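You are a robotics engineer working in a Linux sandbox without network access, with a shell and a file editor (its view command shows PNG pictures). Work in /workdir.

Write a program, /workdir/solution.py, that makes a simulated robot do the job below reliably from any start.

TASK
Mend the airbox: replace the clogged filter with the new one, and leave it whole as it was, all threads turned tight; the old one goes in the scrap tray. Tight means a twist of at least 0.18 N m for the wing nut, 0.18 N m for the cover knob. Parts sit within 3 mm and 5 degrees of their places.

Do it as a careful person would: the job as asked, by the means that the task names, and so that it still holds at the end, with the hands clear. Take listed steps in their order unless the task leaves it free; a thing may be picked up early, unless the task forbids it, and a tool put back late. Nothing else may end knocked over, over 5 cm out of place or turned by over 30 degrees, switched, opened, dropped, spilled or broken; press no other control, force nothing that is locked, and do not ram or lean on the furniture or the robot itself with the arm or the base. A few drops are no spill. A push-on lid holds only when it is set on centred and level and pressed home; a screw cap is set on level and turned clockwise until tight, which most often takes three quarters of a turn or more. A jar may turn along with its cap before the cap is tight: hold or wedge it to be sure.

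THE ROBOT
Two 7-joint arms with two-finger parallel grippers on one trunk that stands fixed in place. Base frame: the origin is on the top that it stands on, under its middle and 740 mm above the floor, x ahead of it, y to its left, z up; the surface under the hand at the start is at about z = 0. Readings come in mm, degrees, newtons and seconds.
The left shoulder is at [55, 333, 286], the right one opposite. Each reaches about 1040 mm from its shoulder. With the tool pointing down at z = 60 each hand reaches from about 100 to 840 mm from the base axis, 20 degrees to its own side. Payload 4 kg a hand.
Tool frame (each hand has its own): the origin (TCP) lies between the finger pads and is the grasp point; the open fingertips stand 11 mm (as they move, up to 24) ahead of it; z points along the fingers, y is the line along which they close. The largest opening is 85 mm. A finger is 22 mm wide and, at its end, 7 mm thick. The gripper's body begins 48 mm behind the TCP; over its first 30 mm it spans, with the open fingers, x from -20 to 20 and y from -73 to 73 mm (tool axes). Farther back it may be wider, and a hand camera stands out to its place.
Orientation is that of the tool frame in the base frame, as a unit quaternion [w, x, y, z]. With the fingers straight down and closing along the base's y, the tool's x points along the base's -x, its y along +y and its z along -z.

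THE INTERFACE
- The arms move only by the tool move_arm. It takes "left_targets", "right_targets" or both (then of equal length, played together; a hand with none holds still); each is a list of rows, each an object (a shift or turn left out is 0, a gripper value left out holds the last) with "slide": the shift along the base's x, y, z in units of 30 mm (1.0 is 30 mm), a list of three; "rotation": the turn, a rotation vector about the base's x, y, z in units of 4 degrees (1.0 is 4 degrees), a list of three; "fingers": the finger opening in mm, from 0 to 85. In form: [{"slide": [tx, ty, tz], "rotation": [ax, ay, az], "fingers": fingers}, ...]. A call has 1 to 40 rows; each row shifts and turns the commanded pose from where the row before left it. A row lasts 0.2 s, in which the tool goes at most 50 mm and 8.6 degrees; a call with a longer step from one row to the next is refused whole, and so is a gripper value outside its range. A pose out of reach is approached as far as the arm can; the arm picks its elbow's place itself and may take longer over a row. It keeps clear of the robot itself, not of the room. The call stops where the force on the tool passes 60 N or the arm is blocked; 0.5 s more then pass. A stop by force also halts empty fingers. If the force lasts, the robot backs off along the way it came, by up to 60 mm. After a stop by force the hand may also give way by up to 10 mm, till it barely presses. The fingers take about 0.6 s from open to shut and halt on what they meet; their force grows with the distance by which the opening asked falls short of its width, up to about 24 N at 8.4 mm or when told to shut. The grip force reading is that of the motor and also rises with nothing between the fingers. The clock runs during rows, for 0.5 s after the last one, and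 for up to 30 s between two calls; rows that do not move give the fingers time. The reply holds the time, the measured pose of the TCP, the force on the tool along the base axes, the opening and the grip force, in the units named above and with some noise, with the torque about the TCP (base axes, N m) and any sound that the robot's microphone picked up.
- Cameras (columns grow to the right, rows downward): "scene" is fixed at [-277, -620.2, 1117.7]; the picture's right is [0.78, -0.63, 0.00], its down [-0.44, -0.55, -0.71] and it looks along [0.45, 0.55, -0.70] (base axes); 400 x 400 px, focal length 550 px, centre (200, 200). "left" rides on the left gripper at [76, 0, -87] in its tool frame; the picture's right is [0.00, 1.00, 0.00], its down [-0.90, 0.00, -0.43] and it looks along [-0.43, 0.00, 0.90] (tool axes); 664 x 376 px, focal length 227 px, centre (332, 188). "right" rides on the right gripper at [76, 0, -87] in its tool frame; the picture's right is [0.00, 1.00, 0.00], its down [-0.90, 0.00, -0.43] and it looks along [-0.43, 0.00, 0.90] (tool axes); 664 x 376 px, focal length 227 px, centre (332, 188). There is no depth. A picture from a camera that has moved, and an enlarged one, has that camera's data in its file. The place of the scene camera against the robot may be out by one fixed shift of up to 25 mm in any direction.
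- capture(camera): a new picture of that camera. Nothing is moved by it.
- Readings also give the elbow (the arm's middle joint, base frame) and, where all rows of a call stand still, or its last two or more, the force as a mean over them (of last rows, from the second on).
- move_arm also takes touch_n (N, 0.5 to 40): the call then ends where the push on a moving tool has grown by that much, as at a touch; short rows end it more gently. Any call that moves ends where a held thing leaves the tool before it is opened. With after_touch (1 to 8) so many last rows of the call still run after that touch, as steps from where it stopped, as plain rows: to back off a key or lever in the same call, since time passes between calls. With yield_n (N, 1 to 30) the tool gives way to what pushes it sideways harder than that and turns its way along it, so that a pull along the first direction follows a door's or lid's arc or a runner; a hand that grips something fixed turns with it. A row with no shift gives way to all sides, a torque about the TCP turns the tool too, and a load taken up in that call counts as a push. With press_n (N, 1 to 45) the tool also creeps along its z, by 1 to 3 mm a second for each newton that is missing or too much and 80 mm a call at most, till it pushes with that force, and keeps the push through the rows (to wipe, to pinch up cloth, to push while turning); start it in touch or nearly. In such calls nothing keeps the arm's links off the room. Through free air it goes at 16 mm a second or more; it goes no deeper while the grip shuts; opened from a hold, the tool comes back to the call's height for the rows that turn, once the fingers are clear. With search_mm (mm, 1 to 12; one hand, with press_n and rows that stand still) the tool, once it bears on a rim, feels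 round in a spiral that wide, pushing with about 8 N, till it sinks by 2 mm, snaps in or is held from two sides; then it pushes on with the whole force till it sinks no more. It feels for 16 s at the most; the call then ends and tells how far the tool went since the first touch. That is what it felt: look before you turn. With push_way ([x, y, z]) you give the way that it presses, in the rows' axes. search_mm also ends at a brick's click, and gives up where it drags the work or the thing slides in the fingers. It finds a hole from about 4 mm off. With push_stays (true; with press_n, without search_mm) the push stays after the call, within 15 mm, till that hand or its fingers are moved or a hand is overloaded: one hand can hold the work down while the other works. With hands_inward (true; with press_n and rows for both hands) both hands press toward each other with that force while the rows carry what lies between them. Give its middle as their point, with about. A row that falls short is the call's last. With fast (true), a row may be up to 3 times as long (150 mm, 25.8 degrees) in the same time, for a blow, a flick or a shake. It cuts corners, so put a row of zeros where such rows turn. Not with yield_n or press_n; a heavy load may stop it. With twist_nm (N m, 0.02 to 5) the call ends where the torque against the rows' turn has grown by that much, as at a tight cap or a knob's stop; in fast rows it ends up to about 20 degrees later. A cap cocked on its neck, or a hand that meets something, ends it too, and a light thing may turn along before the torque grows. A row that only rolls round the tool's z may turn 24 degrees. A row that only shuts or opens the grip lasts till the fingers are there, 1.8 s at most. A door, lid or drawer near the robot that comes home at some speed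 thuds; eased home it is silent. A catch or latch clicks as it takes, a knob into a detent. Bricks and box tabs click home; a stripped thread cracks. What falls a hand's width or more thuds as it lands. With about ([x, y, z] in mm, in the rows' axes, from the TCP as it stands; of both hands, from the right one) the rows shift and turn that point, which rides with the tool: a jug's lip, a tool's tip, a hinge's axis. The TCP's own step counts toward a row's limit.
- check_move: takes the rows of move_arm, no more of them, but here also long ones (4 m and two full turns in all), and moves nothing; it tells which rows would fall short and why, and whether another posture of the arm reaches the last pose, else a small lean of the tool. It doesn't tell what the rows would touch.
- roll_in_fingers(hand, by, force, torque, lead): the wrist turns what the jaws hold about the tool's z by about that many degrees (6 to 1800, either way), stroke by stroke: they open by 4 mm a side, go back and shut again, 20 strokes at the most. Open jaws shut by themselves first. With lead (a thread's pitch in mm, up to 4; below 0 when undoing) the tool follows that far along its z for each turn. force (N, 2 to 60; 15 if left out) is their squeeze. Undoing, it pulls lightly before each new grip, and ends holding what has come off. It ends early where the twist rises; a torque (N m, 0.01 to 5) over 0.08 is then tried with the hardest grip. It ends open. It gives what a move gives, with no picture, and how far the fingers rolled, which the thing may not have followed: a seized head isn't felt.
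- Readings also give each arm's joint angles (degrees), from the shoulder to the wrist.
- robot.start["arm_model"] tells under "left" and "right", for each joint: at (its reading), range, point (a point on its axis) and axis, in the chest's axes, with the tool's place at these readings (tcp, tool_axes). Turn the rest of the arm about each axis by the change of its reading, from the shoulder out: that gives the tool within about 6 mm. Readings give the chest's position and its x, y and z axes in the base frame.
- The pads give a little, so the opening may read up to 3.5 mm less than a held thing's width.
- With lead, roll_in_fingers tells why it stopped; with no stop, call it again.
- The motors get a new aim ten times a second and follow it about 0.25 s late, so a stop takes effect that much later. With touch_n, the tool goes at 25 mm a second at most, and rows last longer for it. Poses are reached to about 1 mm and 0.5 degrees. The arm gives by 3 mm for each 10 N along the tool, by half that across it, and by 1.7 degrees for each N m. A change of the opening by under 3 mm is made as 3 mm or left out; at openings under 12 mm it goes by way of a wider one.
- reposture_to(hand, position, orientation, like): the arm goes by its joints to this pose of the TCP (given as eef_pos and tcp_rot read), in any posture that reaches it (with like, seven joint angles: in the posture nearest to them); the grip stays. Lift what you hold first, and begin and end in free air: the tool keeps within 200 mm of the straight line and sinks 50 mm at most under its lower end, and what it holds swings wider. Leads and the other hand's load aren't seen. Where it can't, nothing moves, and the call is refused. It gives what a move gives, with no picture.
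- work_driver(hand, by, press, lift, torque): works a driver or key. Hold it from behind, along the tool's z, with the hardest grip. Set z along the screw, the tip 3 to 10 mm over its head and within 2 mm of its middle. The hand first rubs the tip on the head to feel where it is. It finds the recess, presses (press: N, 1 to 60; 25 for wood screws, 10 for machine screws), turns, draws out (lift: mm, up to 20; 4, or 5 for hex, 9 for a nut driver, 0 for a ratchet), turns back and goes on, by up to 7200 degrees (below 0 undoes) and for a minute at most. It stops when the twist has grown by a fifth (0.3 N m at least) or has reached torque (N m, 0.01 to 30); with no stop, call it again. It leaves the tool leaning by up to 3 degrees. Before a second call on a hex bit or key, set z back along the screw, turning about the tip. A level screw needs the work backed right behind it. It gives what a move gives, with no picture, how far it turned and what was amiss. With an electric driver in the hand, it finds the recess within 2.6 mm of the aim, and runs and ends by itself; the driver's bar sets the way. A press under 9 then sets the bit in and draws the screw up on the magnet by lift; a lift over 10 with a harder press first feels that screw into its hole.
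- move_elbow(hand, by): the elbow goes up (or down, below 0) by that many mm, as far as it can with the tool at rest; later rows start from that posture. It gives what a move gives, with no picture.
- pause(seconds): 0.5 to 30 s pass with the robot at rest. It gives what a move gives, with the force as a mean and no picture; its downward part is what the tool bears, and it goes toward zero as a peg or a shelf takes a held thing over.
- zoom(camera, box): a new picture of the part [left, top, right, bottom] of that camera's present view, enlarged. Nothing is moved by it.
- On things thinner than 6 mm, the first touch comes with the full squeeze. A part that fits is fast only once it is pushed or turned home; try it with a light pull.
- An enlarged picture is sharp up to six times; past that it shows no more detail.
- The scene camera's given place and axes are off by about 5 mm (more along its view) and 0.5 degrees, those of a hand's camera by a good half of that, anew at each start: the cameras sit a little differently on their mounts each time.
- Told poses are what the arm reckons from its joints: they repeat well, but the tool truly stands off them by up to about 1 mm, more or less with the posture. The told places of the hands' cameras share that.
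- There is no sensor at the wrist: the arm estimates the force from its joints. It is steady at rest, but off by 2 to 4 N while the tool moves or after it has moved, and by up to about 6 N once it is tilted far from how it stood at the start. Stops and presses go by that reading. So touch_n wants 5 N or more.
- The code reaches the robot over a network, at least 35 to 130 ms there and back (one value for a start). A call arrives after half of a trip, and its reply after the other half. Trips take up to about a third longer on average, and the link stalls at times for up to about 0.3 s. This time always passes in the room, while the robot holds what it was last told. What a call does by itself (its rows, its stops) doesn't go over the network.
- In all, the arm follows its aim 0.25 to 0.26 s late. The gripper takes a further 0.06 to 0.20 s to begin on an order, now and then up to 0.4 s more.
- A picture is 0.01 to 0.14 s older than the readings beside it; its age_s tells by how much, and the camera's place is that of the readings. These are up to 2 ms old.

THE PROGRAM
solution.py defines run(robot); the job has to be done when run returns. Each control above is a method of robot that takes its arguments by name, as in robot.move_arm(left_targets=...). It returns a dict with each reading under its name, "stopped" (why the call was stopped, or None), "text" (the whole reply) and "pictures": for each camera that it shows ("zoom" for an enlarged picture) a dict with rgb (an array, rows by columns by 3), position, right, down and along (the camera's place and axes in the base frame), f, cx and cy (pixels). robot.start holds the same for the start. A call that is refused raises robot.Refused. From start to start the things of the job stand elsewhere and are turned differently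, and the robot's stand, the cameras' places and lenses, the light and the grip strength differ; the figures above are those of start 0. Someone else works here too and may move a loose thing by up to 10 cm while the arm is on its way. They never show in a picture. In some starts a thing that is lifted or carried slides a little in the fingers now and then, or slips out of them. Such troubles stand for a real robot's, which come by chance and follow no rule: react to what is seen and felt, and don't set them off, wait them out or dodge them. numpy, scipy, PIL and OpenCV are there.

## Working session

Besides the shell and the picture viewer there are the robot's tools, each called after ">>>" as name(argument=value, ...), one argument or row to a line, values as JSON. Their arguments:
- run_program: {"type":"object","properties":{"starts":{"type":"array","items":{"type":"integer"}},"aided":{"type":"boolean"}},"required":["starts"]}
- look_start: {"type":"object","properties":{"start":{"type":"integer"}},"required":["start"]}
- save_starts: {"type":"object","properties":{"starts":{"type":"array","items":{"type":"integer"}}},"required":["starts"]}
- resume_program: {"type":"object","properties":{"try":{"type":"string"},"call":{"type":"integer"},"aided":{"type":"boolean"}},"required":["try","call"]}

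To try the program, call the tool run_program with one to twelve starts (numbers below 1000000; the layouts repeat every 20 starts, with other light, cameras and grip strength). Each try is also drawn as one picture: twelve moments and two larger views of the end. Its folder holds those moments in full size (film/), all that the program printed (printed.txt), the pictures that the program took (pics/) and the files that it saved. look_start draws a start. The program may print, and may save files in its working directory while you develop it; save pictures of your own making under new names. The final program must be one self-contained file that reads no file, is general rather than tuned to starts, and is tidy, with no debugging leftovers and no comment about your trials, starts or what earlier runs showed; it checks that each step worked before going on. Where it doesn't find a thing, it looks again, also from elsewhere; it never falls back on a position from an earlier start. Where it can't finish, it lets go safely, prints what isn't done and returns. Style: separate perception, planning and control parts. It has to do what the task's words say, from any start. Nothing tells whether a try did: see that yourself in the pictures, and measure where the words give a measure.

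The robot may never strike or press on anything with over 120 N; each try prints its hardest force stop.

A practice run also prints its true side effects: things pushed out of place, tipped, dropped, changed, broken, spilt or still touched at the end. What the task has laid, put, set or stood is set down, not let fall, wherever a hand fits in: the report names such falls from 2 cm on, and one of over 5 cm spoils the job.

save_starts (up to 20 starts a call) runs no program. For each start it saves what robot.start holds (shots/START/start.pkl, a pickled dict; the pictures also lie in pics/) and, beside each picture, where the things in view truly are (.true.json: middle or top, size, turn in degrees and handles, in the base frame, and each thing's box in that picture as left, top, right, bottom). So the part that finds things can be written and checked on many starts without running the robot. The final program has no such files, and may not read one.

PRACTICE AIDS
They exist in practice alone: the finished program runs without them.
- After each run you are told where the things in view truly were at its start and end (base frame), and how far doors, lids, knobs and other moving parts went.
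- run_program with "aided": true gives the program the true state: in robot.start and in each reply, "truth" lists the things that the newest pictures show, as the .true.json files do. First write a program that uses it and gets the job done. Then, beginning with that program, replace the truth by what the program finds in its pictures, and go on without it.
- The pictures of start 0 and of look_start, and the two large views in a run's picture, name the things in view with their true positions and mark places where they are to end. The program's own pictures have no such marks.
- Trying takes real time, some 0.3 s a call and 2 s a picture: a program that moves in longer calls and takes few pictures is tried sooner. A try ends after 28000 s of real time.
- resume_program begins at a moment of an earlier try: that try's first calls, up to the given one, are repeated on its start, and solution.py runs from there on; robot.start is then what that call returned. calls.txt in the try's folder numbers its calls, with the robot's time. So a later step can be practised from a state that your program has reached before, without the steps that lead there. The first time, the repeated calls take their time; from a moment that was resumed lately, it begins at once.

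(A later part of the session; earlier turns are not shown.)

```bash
            self.lens = (self.pose.inverse() @ view.told, view.f, view.centre, view.rgb.shape[1::-1])
        if self.grey is None:
            columns, rows = view.table_pixels().T
            view.grey = self.grey = np.median(view.rgb[rows, columns], axis=0)
        return view

    def box_around(self, point, half):
        seat, f, centre, size = self.lens
        x, y, depth = (self.pose @ seat @ self.mount).inverse()(point)
        radius = min(max(f * half * np.linalg.norm([x, y, depth]) / depth ** 2, 25), size[1] / 2)
        middle = np.clip(centre + f * np.array([x, y]) / depth, radius, np.array(size) - radius)
        return [int(edge) for edge in (*(middle - radius), *(middle + radius))]
E
cat > i_job.py <<'E'


# ======================================================================================
# The job
# ======================================================================================

HIGH = 420.0            # over everything on the table
LOOK_RISE = 42.0        # how far over its grip the hand looks at a part
LEANS = (0, -15, 15, -25, 25, -35, 35)
STATIONS = (("left", (360, 380), 180, 10), ("right", (280, 0), 0, 15), ("right", (380, 40), 180, 10),
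            ("right", (360, -260), 180, 10))
REST = {"left": tool_pose((280, 560, HIGH), 180), "right": tool_pose((360, -330, HIGH), 180)}
ENOUGH_TWIST, AIMED_TWIST = 0.3, 0.46       # N m; the task asks for 0.18
TRIES = 6


class Job:
    def __init__(self, robot):
        readings = dict(robot.start)
        self.hands = {side: Hand(robot, side, readings) for side in ("right", "left")}
        self.worker = self.hands["right"]
        self.parts = make_parts()
        self.knob, self.cover, self.nut, self.retainer, self.old, self.new, self.tray = self.parts
        self.table, self.stud = None, None
        self.steps = [("look over the table", self.survey, None), ("measure the airbox", self.measure, None)]
        self.steps += [(f"take off the {part.name}", self.take_off, part)
                       for part in (self.knob, self.cover, self.nut, self.retainer)]
        self.steps += [("put the clogged filter in the scrap tray", self.scrap, self.old)]
        self.steps += [(f"put on the {part.name}", self.put_on, part)
                       for part in (self.new, self.retainer, self.nut, self.cover, self.knob)]

    def run(self):
        while self.steps and self.persist(*self.steps[0]):
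            self.steps.pop(0)
        self.let_go()
        print("Not done: " + "; ".join(step[0] for step in self.steps) if self.steps else "The airbox is mended.")

    def persist(self, title, action, part):
        for _ in range(TRIES):
            try:
                action(*[part] if part else [])
                return True
            except (Mishap, self.worker.robot.Refused) as mishap:
                print(f"{title}: {mishap}")
                self.let_go(rest=False)
        return False

    def let_go(self, rest=True):
        """Set down whatever is held, and get the hands clear."""
        for hand in self.hands.values():
            for action in (self.unload, self.withdraw) + (self.rest,) * rest:
                try:
                    action(hand)
                except (Mishap, hand.robot.Refused) as mishap:
                    print(f"clearing the {hand.side} hand: {mishap}")

    def unload(self, hand):
        if hand.load and not self.on_stud(hand.pose @ hand.hold):
            self.park(hand)

    def withdraw(self, hand):
        if hand.load:
            hand.feel_down(hand.aim.p[2] - 100)
            hand.release()
        hand.fingers(min(85, max(hand.width + 8, 46)))
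        hand.rise(max(0, 200 - hand.aim.p[2]), step=15)

    # ---------------------------------------------------------------- getting about

    def terrain(self, without=None):
        return Terrain(self.table, self.stud, [p for p in self.parts if p.pose and p is not without])

    def fly(self, hand, goal):
        """Go to a pose high over the table."""
        hand.move(Pose(level(hand.aim.p, max(HIGH - 80, hand.aim.p[2])), hand.aim.R))
        hand.move(goal, fingers=85)

    def rest(self, hand):
        if np.linalg.norm(hand.aim.p - REST[hand.side].p) > 10:
            self.fly(hand, REST[hand.side])

    def travel(self, hand, goal, opening=None):
        """Up, across and down to the goal, no higher than the things on the way call for."""
        for other in self.hands.values():
            if other is not hand:
                self.rest(other)
        points = gripper_points(max(hand.width, opening or 0))
        if hand.load:
            points = np.vstack([points, hand.hold(hand.load.shape.points)])
        clear = self.terrain(hand.load).clear_height([hand.aim] + hand.path_to(goal, 10), points)
        z = max(min(clear, HIGH), min(hand.aim.p[2], goal.p[2]))
        step = 22 if hand.load else 45
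        if z > hand.aim.p[2]:
            hand.rise(z - hand.aim.p[2], step)
        hand.move(Pose(level(goal.p, max(z, goal.p[2])), goal.R), step, fingers=opening)
        if not hand.load and z > goal.p[2] + 1:
            hand.move(goal)

    def work_yaw(self):
        """The yaw from which the hand can turn half a turn clockwise on the stud."""
        return self.worker.reach.easy_yaw(tool_pose(self.stud, 0)) + 90

    # ---------------------------------------------------------------- finding things

    def survey(self):
        views = []
        for part in self.parts:
            part.pose = None
        wanted = ((self.cover, self.cover.seat), (self.new, 0), (self.tray, 0))
        for hand in self.hands.values():
            hand.move(Pose(level(hand.aim.p, HIGH), hand.aim.R), fingers=85)
        for side, place, yaw, lean in STATIONS:
            hand = self.hands[side]
            hand.move(tool_pose(level(place, HIGH), yaw, lean))
            views.append(hand.look())
            for part, z in wanted:
                part.pose = part.pose or self.spot(hand, views[-1], part, z)
            if hand is not self.worker:
                self.rest(hand)
        missing = [part.name for part, _ in wanted if part.pose is None]
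        if missing:
            raise Mishap("found no " + " and no ".join(missing))
        self.stud = level(self.cover.middle, STUD_TOP)
        self.table = table = TableMap(views)
        for place, radius, top in ((self.stud, 85, DISH_TOP), (self.new.middle, 50, 0)):
            cells = table.around(place, radius)
            table.heights[cells] = np.minimum(table.heights[cells], top)
        for hand in self.hands.values():
            table.heights[table.around(hand.reach.shoulder, 55)] = table.CEILING
        self.knob.pose = upright(level(self.stud, self.knob.seat))

    def spot(self, hand, view, part, z):
        """Look more closely at what might be the part, standing at height z, in a wide picture."""
        shape = part.shape
        for place in likely_places(view, part, z + shape.middle[2])[:6]:
            poses = [upright(level(place, z), spin) for spin in spins(part, 6)]
            pose = recognise(hand.look(place, 1.5 * shape.bound + 15), part, poses, 0.5 * shape.bound + 12)
            if pose:
                return Pose(level(pose.p, z), pose.R)
        return None

    def measure(self):
        """Look at the airbox from all sides, to learn the stud's place and the camera's."""
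        hand, views = self.worker, []
        hand.mount = Pose()
        for turned, z in ((60, 290), (20, 195), (-70, 195), (-160, 195), (-220, 290), (-240, 195)):
            self.travel(hand, tool_pose(level(self.stud, z), self.work_yaw() + turned), 85)
            views.append(hand.look(level(self.stud, 115), 60))
        found = calibrate(views, self.cover, self.knob)
        if found is None:
            self.survey()
            raise Mishap("the cover and its knob were not seen clearly")
        hand.mount, self.cover.pose, self.knob.pose = found
        self.stud = level(self.knob.pose.p, STUD_TOP)
        for part in (self.nut, self.retainer, self.old):
            part.pose = upright(level(self.stud, part.seat))

    def on_stud(self, pose):
        return apart(pose.p, self.stud) < 5 and pose.p[2] > 25

    def screens(self, part):
        """The bodies that may hide some of the part."""
        return [(STUD_SHAPE, Pose(self.stud))] + [
            (other.shape, other.pose) for other in self.parts
            if other.pose and other is not part and other.middle[2] > part.middle[2]
            and apart(other.middle, part.middle) < 90]

    def see_on_stud(self, part):
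        """From where the hand is: whether the part sits on the stud, and how."""
        heights = np.linspace(part.seat, part.thread, 3) if part.pitch else [part.seat]
        poses = [upright(level(self.stud, z), spin) for z in heights for spin in spins(part, 6)]
        view = self.worker.look(level(self.stud, part.seat + part.shape.height * 0.7), part.shape.radius + 18)
        pose = recognise(view, part, poses, 4, self.screens(part))
        if pose and part.pitch and self.on_stud(pose):
            pose = on_axis(view, part, pose, self.stud, self.screens(part))
        elif pose and abs(pose.p[2] - part.seat) < 2:
            pose = on_level(view, part, pose, part.seat, self.screens(part))
        part.pose = pose or part.pose
        return pose is not None

    def see_on_table(self, hand, part):
        z = part.pose.p[2] if part.pose.p[2] < 10 else 0.0
        poses = [upright(level(part.pose.p, z), spin) for spin in spins(part, 6)]
        view = hand.look(poses[0](part.shape.middle), part.shape.bound + 22)
        pose = recognise(view, part, poses, 18, self.screens(part))
        if pose and hand is not self.worker:
            pose = Pose(level(pose.p, z), pose.R)
        elif pose:
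            for floor in (0.0, TRAY_FLOOR):
                if abs(pose.p[2] - floor) < 2:
                    pose = on_level(view, part, pose, floor, self.screens(part))
                    break
        part.pose = pose or part.pose
        return pose is not None

    def see_in_hand(self, hand):
        """Measure how the part sits in the fingers; tells where that puts it."""
        part, tool = hand.load, hand.pose
        expected = tool @ hand.hold
        part.pose = expected
        turns = np.arange(-30, 31, 6) if part.shape.period else [0]
        poses = [expected.moved(-UP * drop, UP * a) for drop in (0, 4, 8, 12, 16) for a in turns]
        view = hand.look(expected(part.shape.middle * 1.4), part.shape.radius + 16)
        others = [(STUD_SHAPE, Pose(self.stud))]
        pose = recognise(view, part, poses, 4, others, tilt=3)
        if pose is None:
            raise Mishap("it is not to be seen in the fingers")
        if np.linalg.norm(np.cross(pose.axis, expected.axis)) < 0.025 and abs(pose.p[2] - expected.p[2]) < 1.2:
            straight = expected.moved(pose.p - expected.p, UP * wrap(pose.spin - expected.spin))
            pose = on_level(view, part, straight, expected.p[2], others)
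        part.pose, hand.hold = pose, tool.inverse() @ pose
        return pose

    def locate(self, part):
        """Go and look at the part where it was last; if it is not there, search for it."""
        for searched in (False, True):
            if searched:
                self.search(part)
            if apart(part.pose.p, self.stud) < 15 and part.pose.p[2] > 25:
                above = max(STUD_TOP + 32, part.seat + part.shape.height + 32)
                yaw = tool_yaw(self.worker.aim) if apart(self.worker.aim.p, self.stud) < 20 else self.work_yaw()
                self.travel(self.worker, tool_pose(level(self.stud, above), yaw), part.opening)
                if self.see_on_stud(part):
                    return
            else:
                part.pose = upright(level(part.pose.p, min(part.pose.p[2], TRAY_FLOOR)), part.pose.spin)
                hand, tool = self.choose_grip(part)
                self.travel(hand, tool.moved(UP * LOOK_RISE), part.opening)
                if self.see_on_table(hand, part):
                    return
        raise Mishap("it was not found")

    def search(self, part):
        """Look for a part that is not where it was: first round about, then over the whole table."""
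        last = part.pose.p
        for side, place, yaw, lean in sorted(STATIONS, key=lambda station: apart(station[1], last)):
            hand = self.hands[side]
            self.travel(hand, tool_pose(level(place, HIGH), yaw, lean), 85)
            pose = self.spot(hand, hand.look(), part, 0)
            if pose:
                part.pose = pose
                return
        raise Mishap("it is nowhere to be seen")

    # ---------------------------------------------------------------- picking and placing

    def choose_grip(self, part):
        """The hand and tool pose for a part on the table: the worker's, straight down, if it can."""
        terrain, yaw = self.terrain(part), self.work_yaw()
        cost, tool = terrain.best_grip(self.worker.reach, part, part.pose, 0, yaw)
        if cost < 50:
            return self.worker, tool
        options = [(*terrain.best_grip(hand.reach, part, part.pose, lean), hand)
                   for hand in self.hands.values() for lean in LEANS]
        cost, tool, hand = min(options, key=lambda option: option[0])
        if tool is None:
            raise Mishap("it is out of reach")
        return hand, tool

    def grasp(self, hand, part, tool):
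        """Come down on the part from above and shut the fingers on it."""
        if apart(hand.aim.p, tool.p) > 25 or np.linalg.norm(turn_vector(hand.aim.R @ tool.R.T)) > 20:
            self.travel(hand, tool.moved(UP * LOOK_RISE), part.opening)
        hand.move(Pose(level(tool.p, max(hand.aim.p[2], tool.p[2] + 5)), tool.R), fingers=part.opening)
        if hand.feel_down(tool.p[2]):
            raise Mishap("the fingers met something on their way down")
        hand.close(part)

    def lower_onto(self, hand, z):
        """Stand the held part on a surface at this height and let go of it."""
        lowest = (hand.aim @ hand.hold)(hand.load.shape.points)[:, 2].min()
        expected = hand.aim.p[2] - lowest + z
        if lowest - z > 35:
            hand.rise(30 - (lowest - z), step=22)
        if not hand.feel_down(expected - 5):
            raise Mishap("it met no surface to stand on")
        if hand.pose.p[2] > expected + 1.5 and self.see_in_hand(hand)(hand.load.shape.points)[:, 2].min() > z + 4:
            raise Mishap("something lies where it was to stand")
        hand.release()
        hand.rise(LOOK_RISE, step=15)

    def park(self, hand):
        """Stand the held part on a free spot where the worker can take it from above."""
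        part = hand.load
        terrain, grip = self.terrain(part), hand.hold.inverse()
        options = []
        for rank, spot in enumerate(terrain.free_spots(part, hand.aim.p)):
            straight = grip_on(part, upright(spot), self.work_yaw())
            if self.worker.reach.strain(straight) > 3:
                continue
            for turned in (0, 30, -30, 60, -60, 90, -90, 135, -135, 180):
                tool = upright(spot, (hand.aim @ hand.hold).spin + turned) @ grip
                cost = hand.reach.strain(tool) + rank / 20 + abs(turned) / 60
                if cost < np.inf:
                    options.append((cost + terrain.crowding(tool, part.opening), tool))
            if len(options) > 250:
                break
        if not options:
            raise Mishap("there is no free spot for it")
        self.travel(hand, min(options, key=lambda option: option[0])[1].moved(UP * 30))
        self.lower_onto(hand, 0)

    def take_from_stud(self, part, tool=None):
        hand = self.worker
        if part.pitch:
            self.unscrew(part)
        else:
            self.grasp(hand, part, tool or grip_on(part, part.pose, self.work_yaw()))
        foot = (hand.aim @ hand.hold).p[2]
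        hand.rise(min(14, STUD_TOP - foot), step=3)
        hand.rise(STUD_TOP + 10 - (hand.aim @ hand.hold).p[2], step=12)

    def take_from_table(self, part):
        """Get the part, just seen on the table, into the worker's fingers from straight above."""
        for _ in range(3):
            hand, tool = self.choose_grip(part)
            self.grasp(hand, part, tool)
            hand.rise(12, step=4)
            if hand is self.worker and tool.axis[2] < -0.999:
                return
            self.park(hand)
            self.locate(part)
        raise Mishap("it could not be brought within reach")

    # ---------------------------------------------------------------- threads

    def regrip(self, part, wanted_yaw):
        """With open fingers round the part on the stud: roll to its flats and shut them."""
        hand = self.worker
        easy = self.work_yaw() - 90
        yaw = wanted_yaw + wrap(part.pose.spin - wanted_yaw, part.shape.period)
        tool = grip_on(part, upright(level(self.stud, part.pose.p[2])), yaw)
        joint = hand.reading("joint angles")[6]
        change = (yaw - easy) - (joint + wrap(tool_yaw(hand.aim) - easy - joint))
        if abs(change) > 1:
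            hand.roll(change)
        if hand.aim.p[2] > tool.p[2] + 5:
            self.grasp(hand, part, tool)
        else:
            hand.move(tool)
            hand.close(part)

    def is_caught(self):
        """Pull lightly: whether the thread holds the part."""
        hand = self.worker
        before = hand.pose.p[2]
        hand.rise(3)
        caught = hand.pose.p[2] - before < 1.5
        hand.rise(-3)
        return caught

    def let_go_and_look(self, part):
        self.worker.release()
        if not self.see_on_stud(part):
            raise Mishap("it is no longer on the stud")

    def unscrew(self, part):
        """Turn the part off its thread, half a turn at a time; ends holding it."""
        hand = self.worker
        for _ in range(24):
            self.regrip(part, self.work_yaw() - 180)
            hand.roll(180, part.pitch)
            if part.pose.p[2] > part.thread - 2.5 and not self.is_caught():
                return
            self.let_go_and_look(part)
        raise Mishap("it does not come off its thread")

    def start_thread(self, part):
        """Turn the held part, resting on its thread, till the thread has taken it."""
        hand = self.worker
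        for _ in range(3):
            hand.rise(-1)
            hand.follow(hand.helix(self.stud, -180, part.pitch, 8), twist_nm=0.5)
            hand.rise(1)
            if self.is_caught():
                return self.let_go_and_look(part)
            hand.follow(hand.helix(self.stud, wrap(self.work_yaw() - tool_yaw(hand.aim) - 90) + 90, 0, 8))
            hand.feel_down(hand.aim.p[2] - 4)
        raise Mishap("its thread does not take")

    def wind_tight(self, part, room):
        """Turn on in small steps till the twist is there; gives the twist that the part then held."""
        hand = self.worker
        for _ in range(int(room / 5)):
            hand.follow(hand.helix(hand.aim.p, -5, part.pitch, 5), linger=2)
            if hand.twist - self.slack > AIMED_TWIST or hand.width > part.width + 2.5:
                break
        loaded = hand.twist
        hand.release()
        return loaded - hand.twist

    def tighten(self, part):
        hand = self.worker
        for _ in range(30):
            self.regrip(part, self.work_yaw())
            self.slack = hand.twist
            turn_left = 360 * (part.pose.p[2] - part.seat) / part.pitch
            if turn_left > 330:
                hand.roll(-180, part.pitch, twist_nm=0.5)
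                self.let_go_and_look(part)
                continue
            twist = self.wind_tight(part, 180)
            if not self.see_on_stud(part):
                raise Mishap("it is no longer on the stud")
            if twist >= ENOUGH_TWIST and part.pose.p[2] < part.seat + 1:
                print(f"The {part.name} holds {twist:.2f} N m.")
                return
        raise Mishap("it does not get tight")

    # ---------------------------------------------------------------- the steps

    def take_off(self, part):
        self.locate(part)
        if self.on_stud(part.pose):
            self.take_from_stud(part)
        elif apart(part.middle, self.stud) < 70 + part.shape.radius:
            self.take_from_table(part)
        else:
            return
        self.park(self.worker)
        if not self.see_on_table(self.worker, part):
            raise Mishap("it does not stand where it was put")

    def in_tray(self, part):
        x, y, z = self.tray.pose.inverse()(part.middle)
        return abs(x) < 50 and abs(y) < 35 and z < 40

    def scrap(self, part):
        hand = self.worker
        self.locate(part)
        terrain = self.terrain(part)
        options = []
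        for lean in LEANS:
            cost, tool = terrain.best_grip(hand.reach, part, part.pose, lean, self.work_yaw())
            options.append((cost + self.tray_grip(part, lean)[0], lean, tool))
        cost, lean, tool = min(options, key=lambda option: option[0])
        if cost == np.inf:
            raise Mishap("the arm cannot bring it to the tray")
        if self.on_stud(part.pose):
            self.take_from_stud(part, tool)
        else:
            self.grasp(hand, part, tool)
        for _ in range(3):
            self.travel(hand, self.tray_grip(part, lean)[1].moved(UP * 60))
            believed = self.tray.pose
            poses = [upright(believed.p, spin) for spin in spins(self.tray, 5)]
            seen = recognise(hand.look(), self.tray, poses, 120, [(part.shape, hand.pose @ hand.hold)])
            if seen is None:
                raise Mishap("the tray is not where it was")
            self.tray.pose = upright(level(seen.p, 0), seen.spin)
            if apart(seen.p, believed.p) < 12:
                break
        hand.move(Pose(level(self.tray_grip(part, lean)[1].p, hand.aim.p[2]), self.tray_grip(part, lean)[1].R))
        self.lower_onto(hand, TRAY_FLOOR)
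        if not (self.see_on_table(hand, part) and self.in_tray(part)):
            raise Mishap("it is not in the tray")

    def tray_grip(self, part, lean):
        terrain = Terrain(self.table, self.stud, [p for p in self.parts if p not in (part, self.tray)])
        return terrain.best_grip(self.worker.reach, part, self.tray.pose.moved(UP * TRAY_FLOOR), lean)

    def slip_on(self, part):
        """Lower the held part over the stud to its seat or thread, feeling round if it catches."""
        hand = self.worker
        end = part.thread or part.seat
        self.see_in_hand(hand)
        spin = part.pose.spin + self.work_yaw() - tool_yaw(hand.aim) if part.pitch or part is self.new else 0
        self.travel(hand, upright(self.stud + UP * 10, spin) @ hand.hold.inverse())
        rounds = [np.zeros(3)] * 3 + [r * heading(a) for r in (0.8, 1.6) for a in (0, 180, 60, 240, 120, 300)]
        pose = self.see_in_hand(hand)
        for offset in rounds:
            tool = upright(level(self.stud, pose.p[2]) + offset, spin) @ hand.hold.inverse()
            hand.move(tool)
            hand.move(tool.moved(-UP * 1.5))
            hand.feel_down(hand.aim.p[2] - (pose.p[2] - end) - 2)
            pose = self.see_in_hand(hand)
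            if pose.p[2] < end + 1.3:
                return
            hand.rise(5)
            pose = pose.moved(UP * 5)
        raise Mishap("it does not go over the stud")

    def put_on(self, part):
        hand = self.worker
        self.locate(part)
        if not self.on_stud(part.pose):
            self.take_from_table(part)
            self.slip_on(part)
            if part.pitch:
                self.start_thread(part)
            else:
                hand.release()
                self.locate(part)
        if part.pitch:
            self.tighten(part)
        elif not self.on_stud(part.pose) or abs(part.pose.p[2] - part.seat) > 1.5:
            raise Mishap("it is not seated")
        hand.rise(max(0, STUD_TOP + 45 - hand.aim.p[2]), step=15)


def run(robot):
    Job(robot).run()
E
cat > z_dev.py <<'E'


# ---- development harness
import pickle, time, traceback, os
_log=open('log.txt','w',buffering=1); _n=[0]; _S={'truth':{}}
np.set_printoptions(precision=2,suppress=True,linewidth=250)
def _who():
    return '>'.join(f.name for f in traceback.extract_stack()[:-2] if f.name not in ('<module>','run','_run_code','_run_module_as_main','persist','follow','_w','send','_send'))
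def _L(*a): print(*a,file=_log)
_send0=Hand.send
def _send(self,rows,**o):
    s=_send0(self,rows,**o); r=self.readings; _S['calls']=_S.get('calls',0)+1
    extra=[l for l in r['text'].split('\n') if not l.startswith(('left','right','chest','time_s'))]
    _L('#%d t%.0f'%(_S['calls'],r['time_s']),self.side[0],_who(),len(rows),self.pose.p,'yaw %.0f'%tool_yaw(self.pose),'w',self.width,'F',self.reading('contact_force'),'Mz',self.twist,'J',self.reading('joint angles')[::2].round(),' | '.join(extra)[:170])
    return s
Hand.send=_send
class _Rob:
    def __init__(s,r): s.r=r; s.start=r.start; s.Refused=r.Refused
    def __getattr__(s,k):
        f=getattr(s.r,k)
        def g(**kw):
            rep=f(**kw)
            if k in('zoom','capture'):
                _S['calls']=_S.get('calls',0)+1; _S['pic']=rep['pictures']['zoom' if k=='zoom' else kw['camera']]; _S['truth']={t['name']:t for t in rep.get('truth',[])}
            return rep
        return g
_look0=Hand.look
def _w(self,*a):
    v=_look0(self,*a); _n[0]+=1; v.id=_n[0]; v.raw=_S['pic']['rgb']; v.truth=_S['truth']
    d={k:x for k,x in _S['pic'].items() if k!='rgb'}; d.update(p=v.tool.p,R=v.tool.R,w=v.opening,grey=v.grey,mount=(self.mount.p,self.mount.R),truth=list(_S['truth'].values()),who=_who(),side=self.side)
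    pickle.dump(d,open('v%03d.pkl'%v.id,'wb')); cv2.imwrite('v%03d.png'%v.id,np.ascontiguousarray(v.raw[...,::-1])); return v
Hand.look=_w
_TN={'cover':'airbox cover','retainer':'filter retainer'}
_ref0=refine
def refine(*a,**k):
    r=_ref0(*a,**k); _S.setdefault('met',[]).append(round(r[1],2)); return r
def _wrapfit(f):
    def _w(view,part,*a,**k):
        _S['met']=[]; t0=time.time(); pose=f(view,part,*a,**k); t=view.truth.get(_TN.get(part.name,part.name))
        _L('   v%03d'%view.id,f.__name__,_who(),part.name,'met',_S['met'],*(['NONE'] if pose is None else [pose.p,'tilt %.1f spin %.0f col %.2f'%(pose.tilt,pose.spin,colour_share(view,part,pose))]),*(['T',t.get('centre'),t.get('foot_top_z'),t.get('yaw'),t.get('tilt')] if t else []),'%.1fs'%(time.time()-t0))
        pickle.dump(dict(part=part.name,pose=pose and (pose.p,pose.R)),open('r%03d.pkl'%view.id,'wb')); return pose
    return _w
recognise,on_level,on_axis=map(_wrapfit,(recognise,on_level,on_axis))
_cal0=calibrate
def calibrate(*a):
    r=_cal0(*a); _L('CAL',r and (r[0].p,turn_vector(r[0].R),r[1].p,r[2].p,r[2].spin)); return r
_print=print
def print(*a,**k):
    _print(*a,**k)
    if 'file' not in k: _L('PRINT',*a)
def run(robot):
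    job=Job(_Rob(robot))
    try: job.run()
    finally:
        if job.table: np.save('heights.npy',job.table.heights)
E
cat > ../dev/build.sh <<'E'
#!/bin/sh
# build.sh [dev]  -> solution.py
cd /workdir/src; cat [a-y]_*.py > /workdir/dev/clean.py
if [ "$1" = dev ]; then cat /workdir/dev/clean.py z_dev.py $2 > ../solution.py; else cp /workdir/dev/clean.py ../solution.py; fi
cd /tmp && python3 -c "exec(compile(open('/workdir/solution.py').read(),'s','exec'))" && wc -l /workdir/dev/clean.py
E
chmod +x ../dev/build.sh; ../dev/build.sh dev; cd ../dev; cat > t7.py <<'E'
from vt import *
import time
exec(open('clean.py').read(),ns); globals().update(ns)
np.set_printoptions(precision=1,suppress=True,linewidth=200)
P=make_parts()
for k in (1,2,6,8):
    vs=[view(f'/workdir/runs/012_start{k}/sv_{s}') for s in 'lrm']
    for v in vs: c,r=v.table_pixels().T; v.grey=np.median(v.rgb[r,c],0)
    v=vs[2]
    for part,z,n in ((P[1],36,'airbox cover'),(P[5],0,'new filter'),(P[6],0,'scrap tray')):
        pl=likely_places(v,part,z+part.shape.middle[2]); print(k,n,v.truth[n]['centre'],np.array(pl)[:5,:2].round().tolist())
    t=time.time(); T=TableMap(vs); print(time.time()-t)
    cv2.imwrite(f'/tmp/h{k}.png',cv2.applyColorMap((T.heights[::-1,::-1]*.9).astype(np.uint8),cv2.COLORMAP_TURBO))
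mont([cv2.resize(cv2.imread(f'/tmp/h{k}.png'),None,fx=2.2,fy=2.2,interpolation=0) for k in (1,2,6,8)],2)
E
python3 t7.py
```

```text
1362 /workdir/dev/clean.py
1 airbox cover [150.0, 50.0, 80.0] [[149.0, 47.0]]
1 new filter [165.0, 319.0, 25.0] [[164.0, 324.0], [684.0, -509.0], [619.0, 76.0]]Traceback (most recent call last):
  File "/workdir/dev/t7.py", line 11, in <module>
    pl=likely_places(v,part,z+part.shape.middle[2]); print(k,n,v.truth[n]['centre'],np.array(pl)[:5,:2].round().tolist())
                                                               ~~~~~~~~~~^^^^^^^^^^
KeyError: 'centre'
```

View /workdir/dev/v.png

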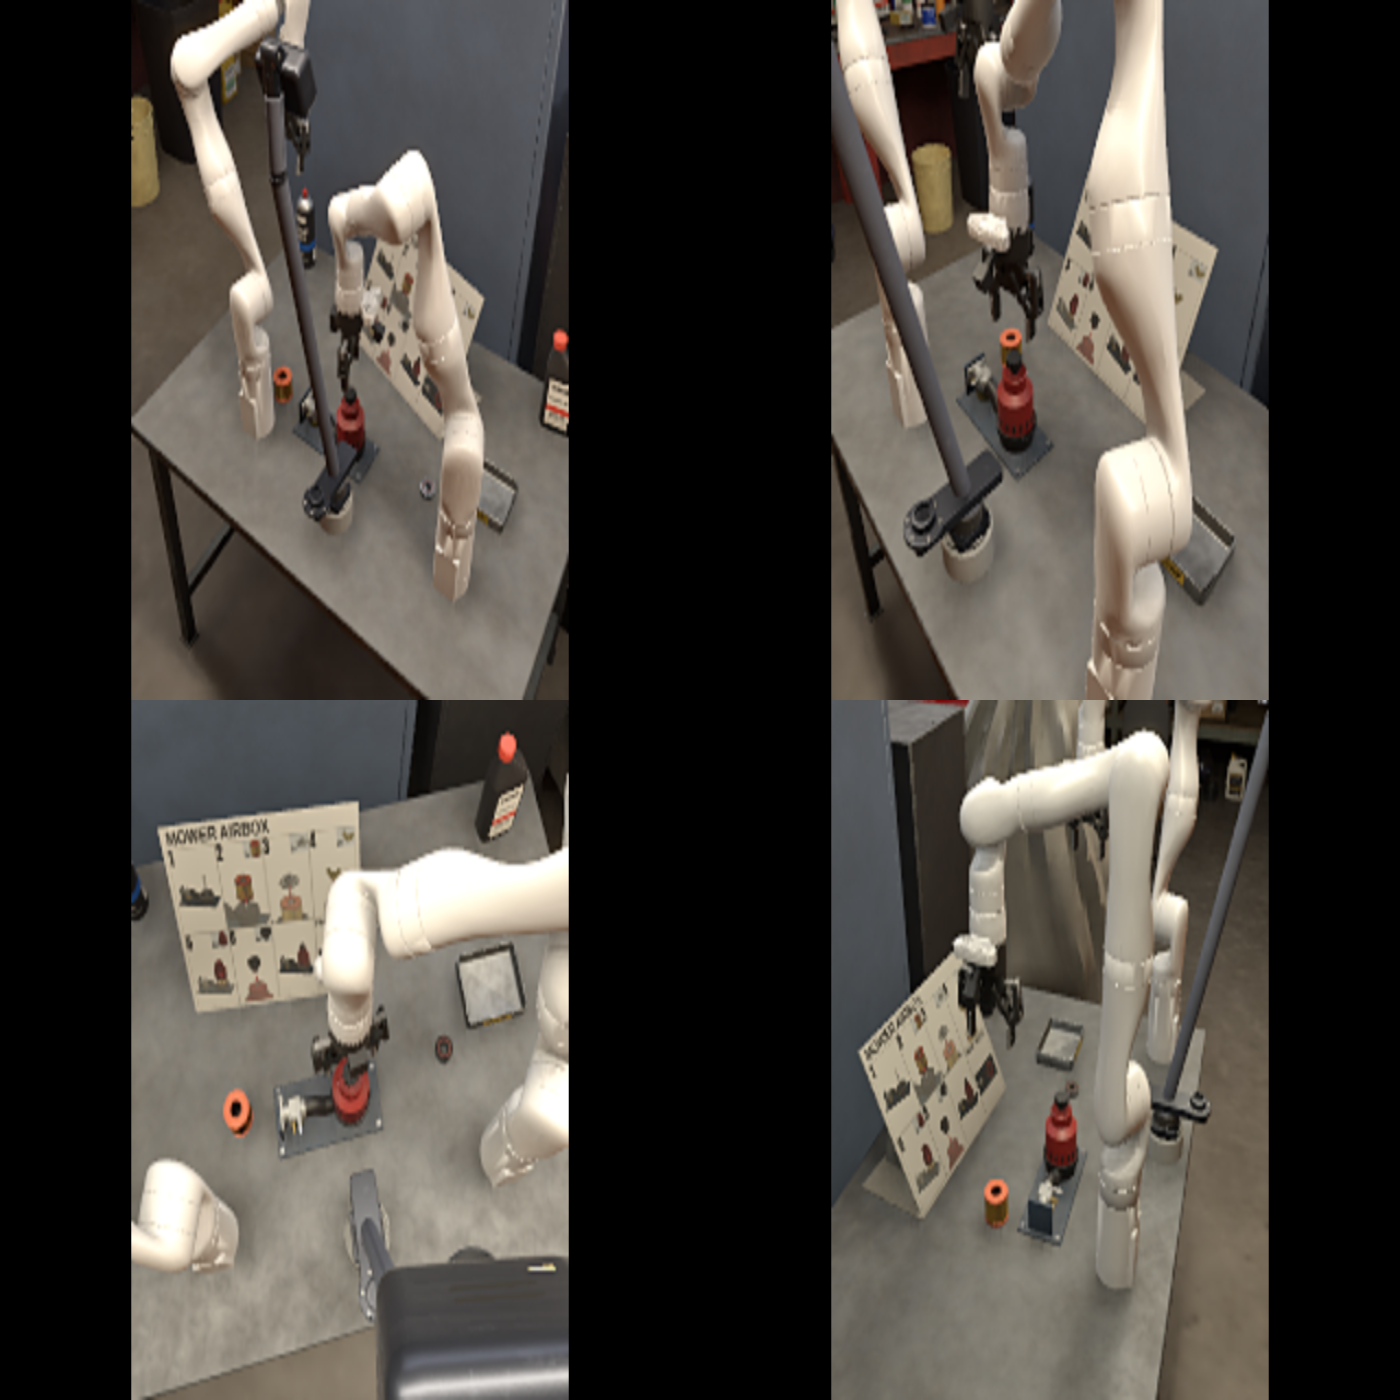

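```bash
cd /workdir; ls; wc -l src/*; cat src/a_head.py src/b_shape.py src/c_parts.py
```

```text
dev
pics
runs
shots
solution.py
src
start0
  111 src/a_head.py
  101 src/b_shape.py
   67 src/c_parts.py
   94 src/d_view.py
   84 src/e_fit.py
  130 src/f_find.py
  124 src/g_plan.py
  149 src/h_hand.py
  502 src/i_job.py
   55 src/z_dev.py
 1417 total
"""Mend the airbox: swap the clogged filter for the new one and screw it all together again.

The file has five parts: geometry, the parts' models, perception, planning, control, and
last the job itself.  Lengths are in mm, angles in degrees, places in the base frame.
"""
import itertools
from dataclasses import dataclass

import cv2
import numpy as np
from scipy import ndimage
from scipy.spatial.transform import Rotation


# ======================================================================================
# Geometry
# ======================================================================================

UP = np.array([0.0, 0.0, 1.0])


def turn(vector):
    """Rotation matrix of a rotation vector."""
    return Rotation.from_rotvec(np.asarray(vector, float), degrees=True).as_matrix()


def turn_vector(matrix):
    return Rotation.from_matrix(matrix).as_rotvec(degrees=True)


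def yaw_of(matrix):
    """The part of a rotation that is about the vertical."""
    _, _, z, w = Rotation.from_matrix(matrix).as_quat()
    return wrap(2 * np.degrees(np.arctan2(z, w)))


def wrap(angle, period=360.0):
    return (angle + period / 2) % period - period / 2


def bearing(vector):
    return np.degrees(np.arctan2(vector[1], vector[0]))


def heading(angle):
    return np.array([np.cos(np.radians(angle)), np.sin(np.radians(angle)), 0.0])


def unit(vectors):
    return vectors / (np.linalg.norm(vectors, axis=-1, keepdims=True) + 1e-12)


def apart(a, b):
    """Distance of two places, seen from above."""
    return float(np.hypot(a[0] - b[0], a[1] - b[1]))


def level(place, z):
    return np.array([place[0], place[1], z], float)


class Pose:
    """A rigid frame; calling it carries points from the frame to its parent."""

    def __init__(self, p=(0, 0, 0), R=None):
        self.p = np.array(p, float)
        self.R = np.eye(3) if R is None else R

    def __call__(self, points):
        return np.asarray(points, float) @ self.R.T + self.p

    def __matmul__(self, other):
        return Pose(self(other.p), self.R @ other.R)

    def inverse(self):
        return Pose(-self.p @ self.R, self.R.T)

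    def moved(self, shift, rotation=(0, 0, 0)):
        return Pose(self.p + shift, turn(rotation) @ self.R)

    @property
    def axis(self):
        return self.R[:, 2]

    @property
    def tilt(self):
        return np.degrees(np.arccos(np.clip(self.R[2, 2], -1, 1)))

    @property
    def spin(self):
        return yaw_of(self.R)


def upright(place, spin=0.0):
    return Pose(place, turn(UP * spin))


def disc(radius):
    return cv2.getStructuringElement(cv2.MORPH_ELLIPSE, (2 * int(radius) + 1,) * 2)


DOWN = np.diag([-1.0, 1.0, -1.0])


def tool_pose(place, yaw, lean=0.0):
    """The fingers point down, turned by yaw and leaning about the line they close along."""
    return Pose(place, turn(UP * yaw) @ turn([0, lean, 0]) @ DOWN)


def tool_yaw(tool):
    return yaw_of(tool.R @ DOWN)


# ======================================================================================
# Models of the parts
# ======================================================================================

class Outline2D:
    """A polygon that tells quickly which points lie well inside it."""

    CELL = 0.1

    def __init__(self, corners):
        self.corners = np.array(corners, float)
        self.origin = self.corners.min(0) - 1
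        cells = np.round((self.corners - self.origin) / self.CELL).astype(np.int32)
        mask = cv2.fillPoly(np.zeros(cells.max(0)[::-1] + 10, np.uint8), [cells], 1)
        self.mask = cv2.erode(mask, np.ones((7, 7), np.uint8)) > 0

    def holds(self, a, b):
        rows, columns = self.mask.shape
        i = np.clip(((b - self.origin[1]) / self.CELL + 0.5).astype(int), 0, rows - 1)
        j = np.clip(((a - self.origin[0]) / self.CELL + 0.5).astype(int), 0, columns - 1)
        return self.mask[i, j]

    def sides(self):
        return zip(self.corners, np.roll(self.corners, -1, 0))


def sample_line(start, end, spacing):
    """Rows of point and direction along a straight edge."""
    start, end = np.asarray(start, float), np.asarray(end, float)
    count = max(1, round(np.linalg.norm(end - start) / spacing))
    points = start + np.outer((np.arange(count) + 0.5) / count, end - start)
    return np.hstack([points, np.tile(unit(end - start), (count, 1))])


class Prism:
    """A polygon drawn out between two levels; `order` puts its three axes on x, y, z."""

    def __init__(self, corners, low, high, order=(0, 1, 2)):
        self.outline, self.low, self.high, self.order = Outline2D(corners), low, high, list(order)

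    def holds(self, points):
        a, b, c = (points[..., k] for k in np.argsort(self.order))
        return self.outline.holds(a, b) & (c > self.low + 0.3) & (c < self.high - 0.3)

    def edges(self, spacing):
        lines = []
        for a, b in self.outline.sides():
            lines += [([*a, c], [*b, c]) for c in (self.low, self.high)]
            lines.append(([*a, self.low], [*a, self.high]))
        return np.vstack([sample_line(np.take(a, self.order), np.take(b, self.order), spacing)
                          for a, b in lines])


class Shape:
    """A turned body, given by its anticlockwise (radius, height) section, plus prisms."""

    def __init__(self, section, prisms=(), period=None):
        self.section, self.prisms, self.period = Outline2D(section), prisms, period
        outlines = [self.section] + [prism.outline for prism in prisms]
        self.spacing = 0.5 + max(outline.corners[:, 0].max() for outline in outlines) / 20
        edges = [prism.edges(self.spacing) for prism in prisms]
        for radius, z in self.section.corners[self.section.corners[:, 0] > 0]:
            angle = np.linspace(0, 2 * np.pi, max(24, int(6.3 * radius / self.spacing)), False)
            c, s, o = np.cos(angle), np.sin(angle), 0 * angle
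            edges.append(np.column_stack([radius * c, radius * s, z + o, -s, c, o]))
        self.edges = np.vstack(edges)
        self.points = self.edges[:, :3]
        self.radius = np.hypot(*self.points[:, :2].T).max()
        self.height = self.points[:, 2].max()
        self.middle = UP * (self.height + self.points[:, 2].min()) / 2
        self.bound = np.linalg.norm(self.points - self.middle, axis=1).max()
        lattice = self.middle + self.bound * np.mgrid[-1:1:37j, -1:1:37j, -1:1:37j].reshape(3, -1).T
        self.bulk = lattice[self.holds(lattice)]

    def holds(self, points):
        inside = self.section.holds(np.hypot(points[..., 0], points[..., 1]), points[..., 2])
        for prism in self.prisms:
            inside |= prism.holds(points)
        return inside

    def hides(self, points, eye):
        """Which points this body hides from the eye (all in its own frame)."""
        rays = unit(eye - points)
        nearest = np.einsum("ij,ij->i", self.middle - points, rays)
        steps = np.maximum(nearest[:, None] + np.arange(-self.bound, self.bound, 0.7), 0)
        return self.holds(points[:, None] + steps[..., None] * rays[:, None]).any(1)

    def contour(self, eye):
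        """Rows of point and direction on the edges and side lines that the eye sees."""
        rows = [self.edges]
        for (r0, z0), (r1, z1) in self.section.sides():
            if z1 - z0 < 2 or r0 <= 0:
                continue
            cosine = (r0 + (r1 - r0) * (eye[2] - z0) / (z1 - z0)) / (np.hypot(*eye[:2]) + 1e-9)
            for side in (-1, 1) if abs(cosine) < 1 else ():
                out = heading(bearing(eye) + side * np.degrees(np.arccos(cosine)))
                rows.append(sample_line(r0 * out + z0 * UP, r1 * out + z1 * UP, self.spacing))
        rows = np.vstack(rows)
        return rows[~self.hides(rows[:, :3], eye)]


def star(points, outer, inner):
    return [(outer, inner)[k % 2] * heading(180 * k / points)[:2] for k in range(2 * points)]


def fingertip(opening):
    """How far the fingertips stand ahead of the TCP at this opening."""
    return float(np.interp(opening, [20, 36, 50, 58, 70, 85], [24.5, 23.3, 21.2, 19.6, 16.4, 11]))


WING = [(6, 2), (10, 2), (18.3, 10.3), (18.6, 17), (15, 19), (10, 18), (6, 10)]
KNOB_SHAPE = Shape([(3, 0), (8.8, 0), (8.8, 12), (0, 12), (0, 10), (3, 10)],
                   [Prism(star(10, 18.55, 15.85), 11, 22.9)], period=36)
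COVER_SHAPE = Shape([(39, 0), (41, 0), (41, 56), (27, 66), (27, 86), (25, 88), (3.7, 88),
                     (3.7, 86), (25, 85), (25, 65), (39, 55)])
NUT_SHAPE = Shape([(4.3, 0), (8, 0), (7.05, 9), (4.3, 9)],
                  [Prism([(side * x, z) for x, z in WING], -1.6, 1.6, (0, 2, 1)) for side in (1, -1)],
                  period=180)
RETAINER_SHAPE = Shape([(5.2, 0), (26.05, 0), (26.05, 2), (12, 2), (12, 11), (5.2, 11)])
FILTER_SHAPE = Shape([(13.25, 0), (29, 0), (29, 3.5), (28, 3.5), (28, 46.5), (29, 46.5), (29, 49.7),
                      (13.25, 50)])
STUD_SHAPE = Shape([(0, -98), (3, -98), (3, -42), (4.1, -42), (4.1, -28.6), (2.6, -28.6), (2.6, -14.5),
                    (3, -14.5), (3, -0.6), (2.45, 0), (0, 0)])
TRAY_SHAPE = Shape([(0, 0), (0, 1), (-1, 0)],
                   [Prism([(75, -53), (75, 53), (68, 60), (-68, 60), (-75, 53), (-75, -53), (-68, -60),
                           (68, -60)], 29.5, 30)], period=180)
STUD_TOP = 134.0
DISH_RADIUS, DISH_TOP = 47.0, 41.0
TRAY_FLOOR = 4.0

# Colours, as ranges of log(red / green) and log(green / blue) against the table's grey.
RED = ((0.35, 9), (-0.2, 0.16))
ORANGE = ((0.25, 9), (0.17, 9))
BRASS = ((-0.1, 0.24), (0.17, 9))
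BROWN = ((0.07, 0.26), (0.04, 0.22))
GREY = ((-0.15, 0.15), (-0.15, 0.15))


@dataclass(eq=False)
class Part:
    name: str
    shape: Shape
    colour: tuple
    seat: float = 0.0       # height of its foot in the airbox
    pinch: float = 0.0      # height over its foot at which the pads take it
    bite: float = 0.0       # how far the fingertips reach past that
    width: float = 0.0      # what the jaws then read
    opening: float = 0.0    # opening to come down on it with
    pitch: float = 0.0      # of its thread, if it has one
    thread: float = 0.0     # height of its foot where the thread begins to take
    pose: Pose = None       # where it was last seen

    @property
    def middle(self):
        return self.pose(self.shape.middle)


def make_parts():
    """Knob, cover, wing nut, retainer, old filter, new filter, tray."""
    return (Part("cover knob", KNOB_SHAPE, GREY, 124, 16, 9.5, 35.3, 54, 1.0, 129.6),
            Part("cover", COVER_SHAPE, RED, 36, 79, 8, 53.8, 76),
            Part("wing nut", NUT_SHAPE, BRASS, 97, 5, 3, 14.6, 46, 1.25, 104.8),
            Part("retainer", RETAINER_SHAPE, GREY, 86, 7, 2.5, 24, 42),
            Part("clogged filter", FILTER_SHAPE, BROWN, 36, 40, 9, 57.8, 82),
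            Part("new filter", FILTER_SHAPE, ORANGE, 36, 40, 9, 57.8, 82),
            Part("scrap tray", TRAY_SHAPE, GREY))
```

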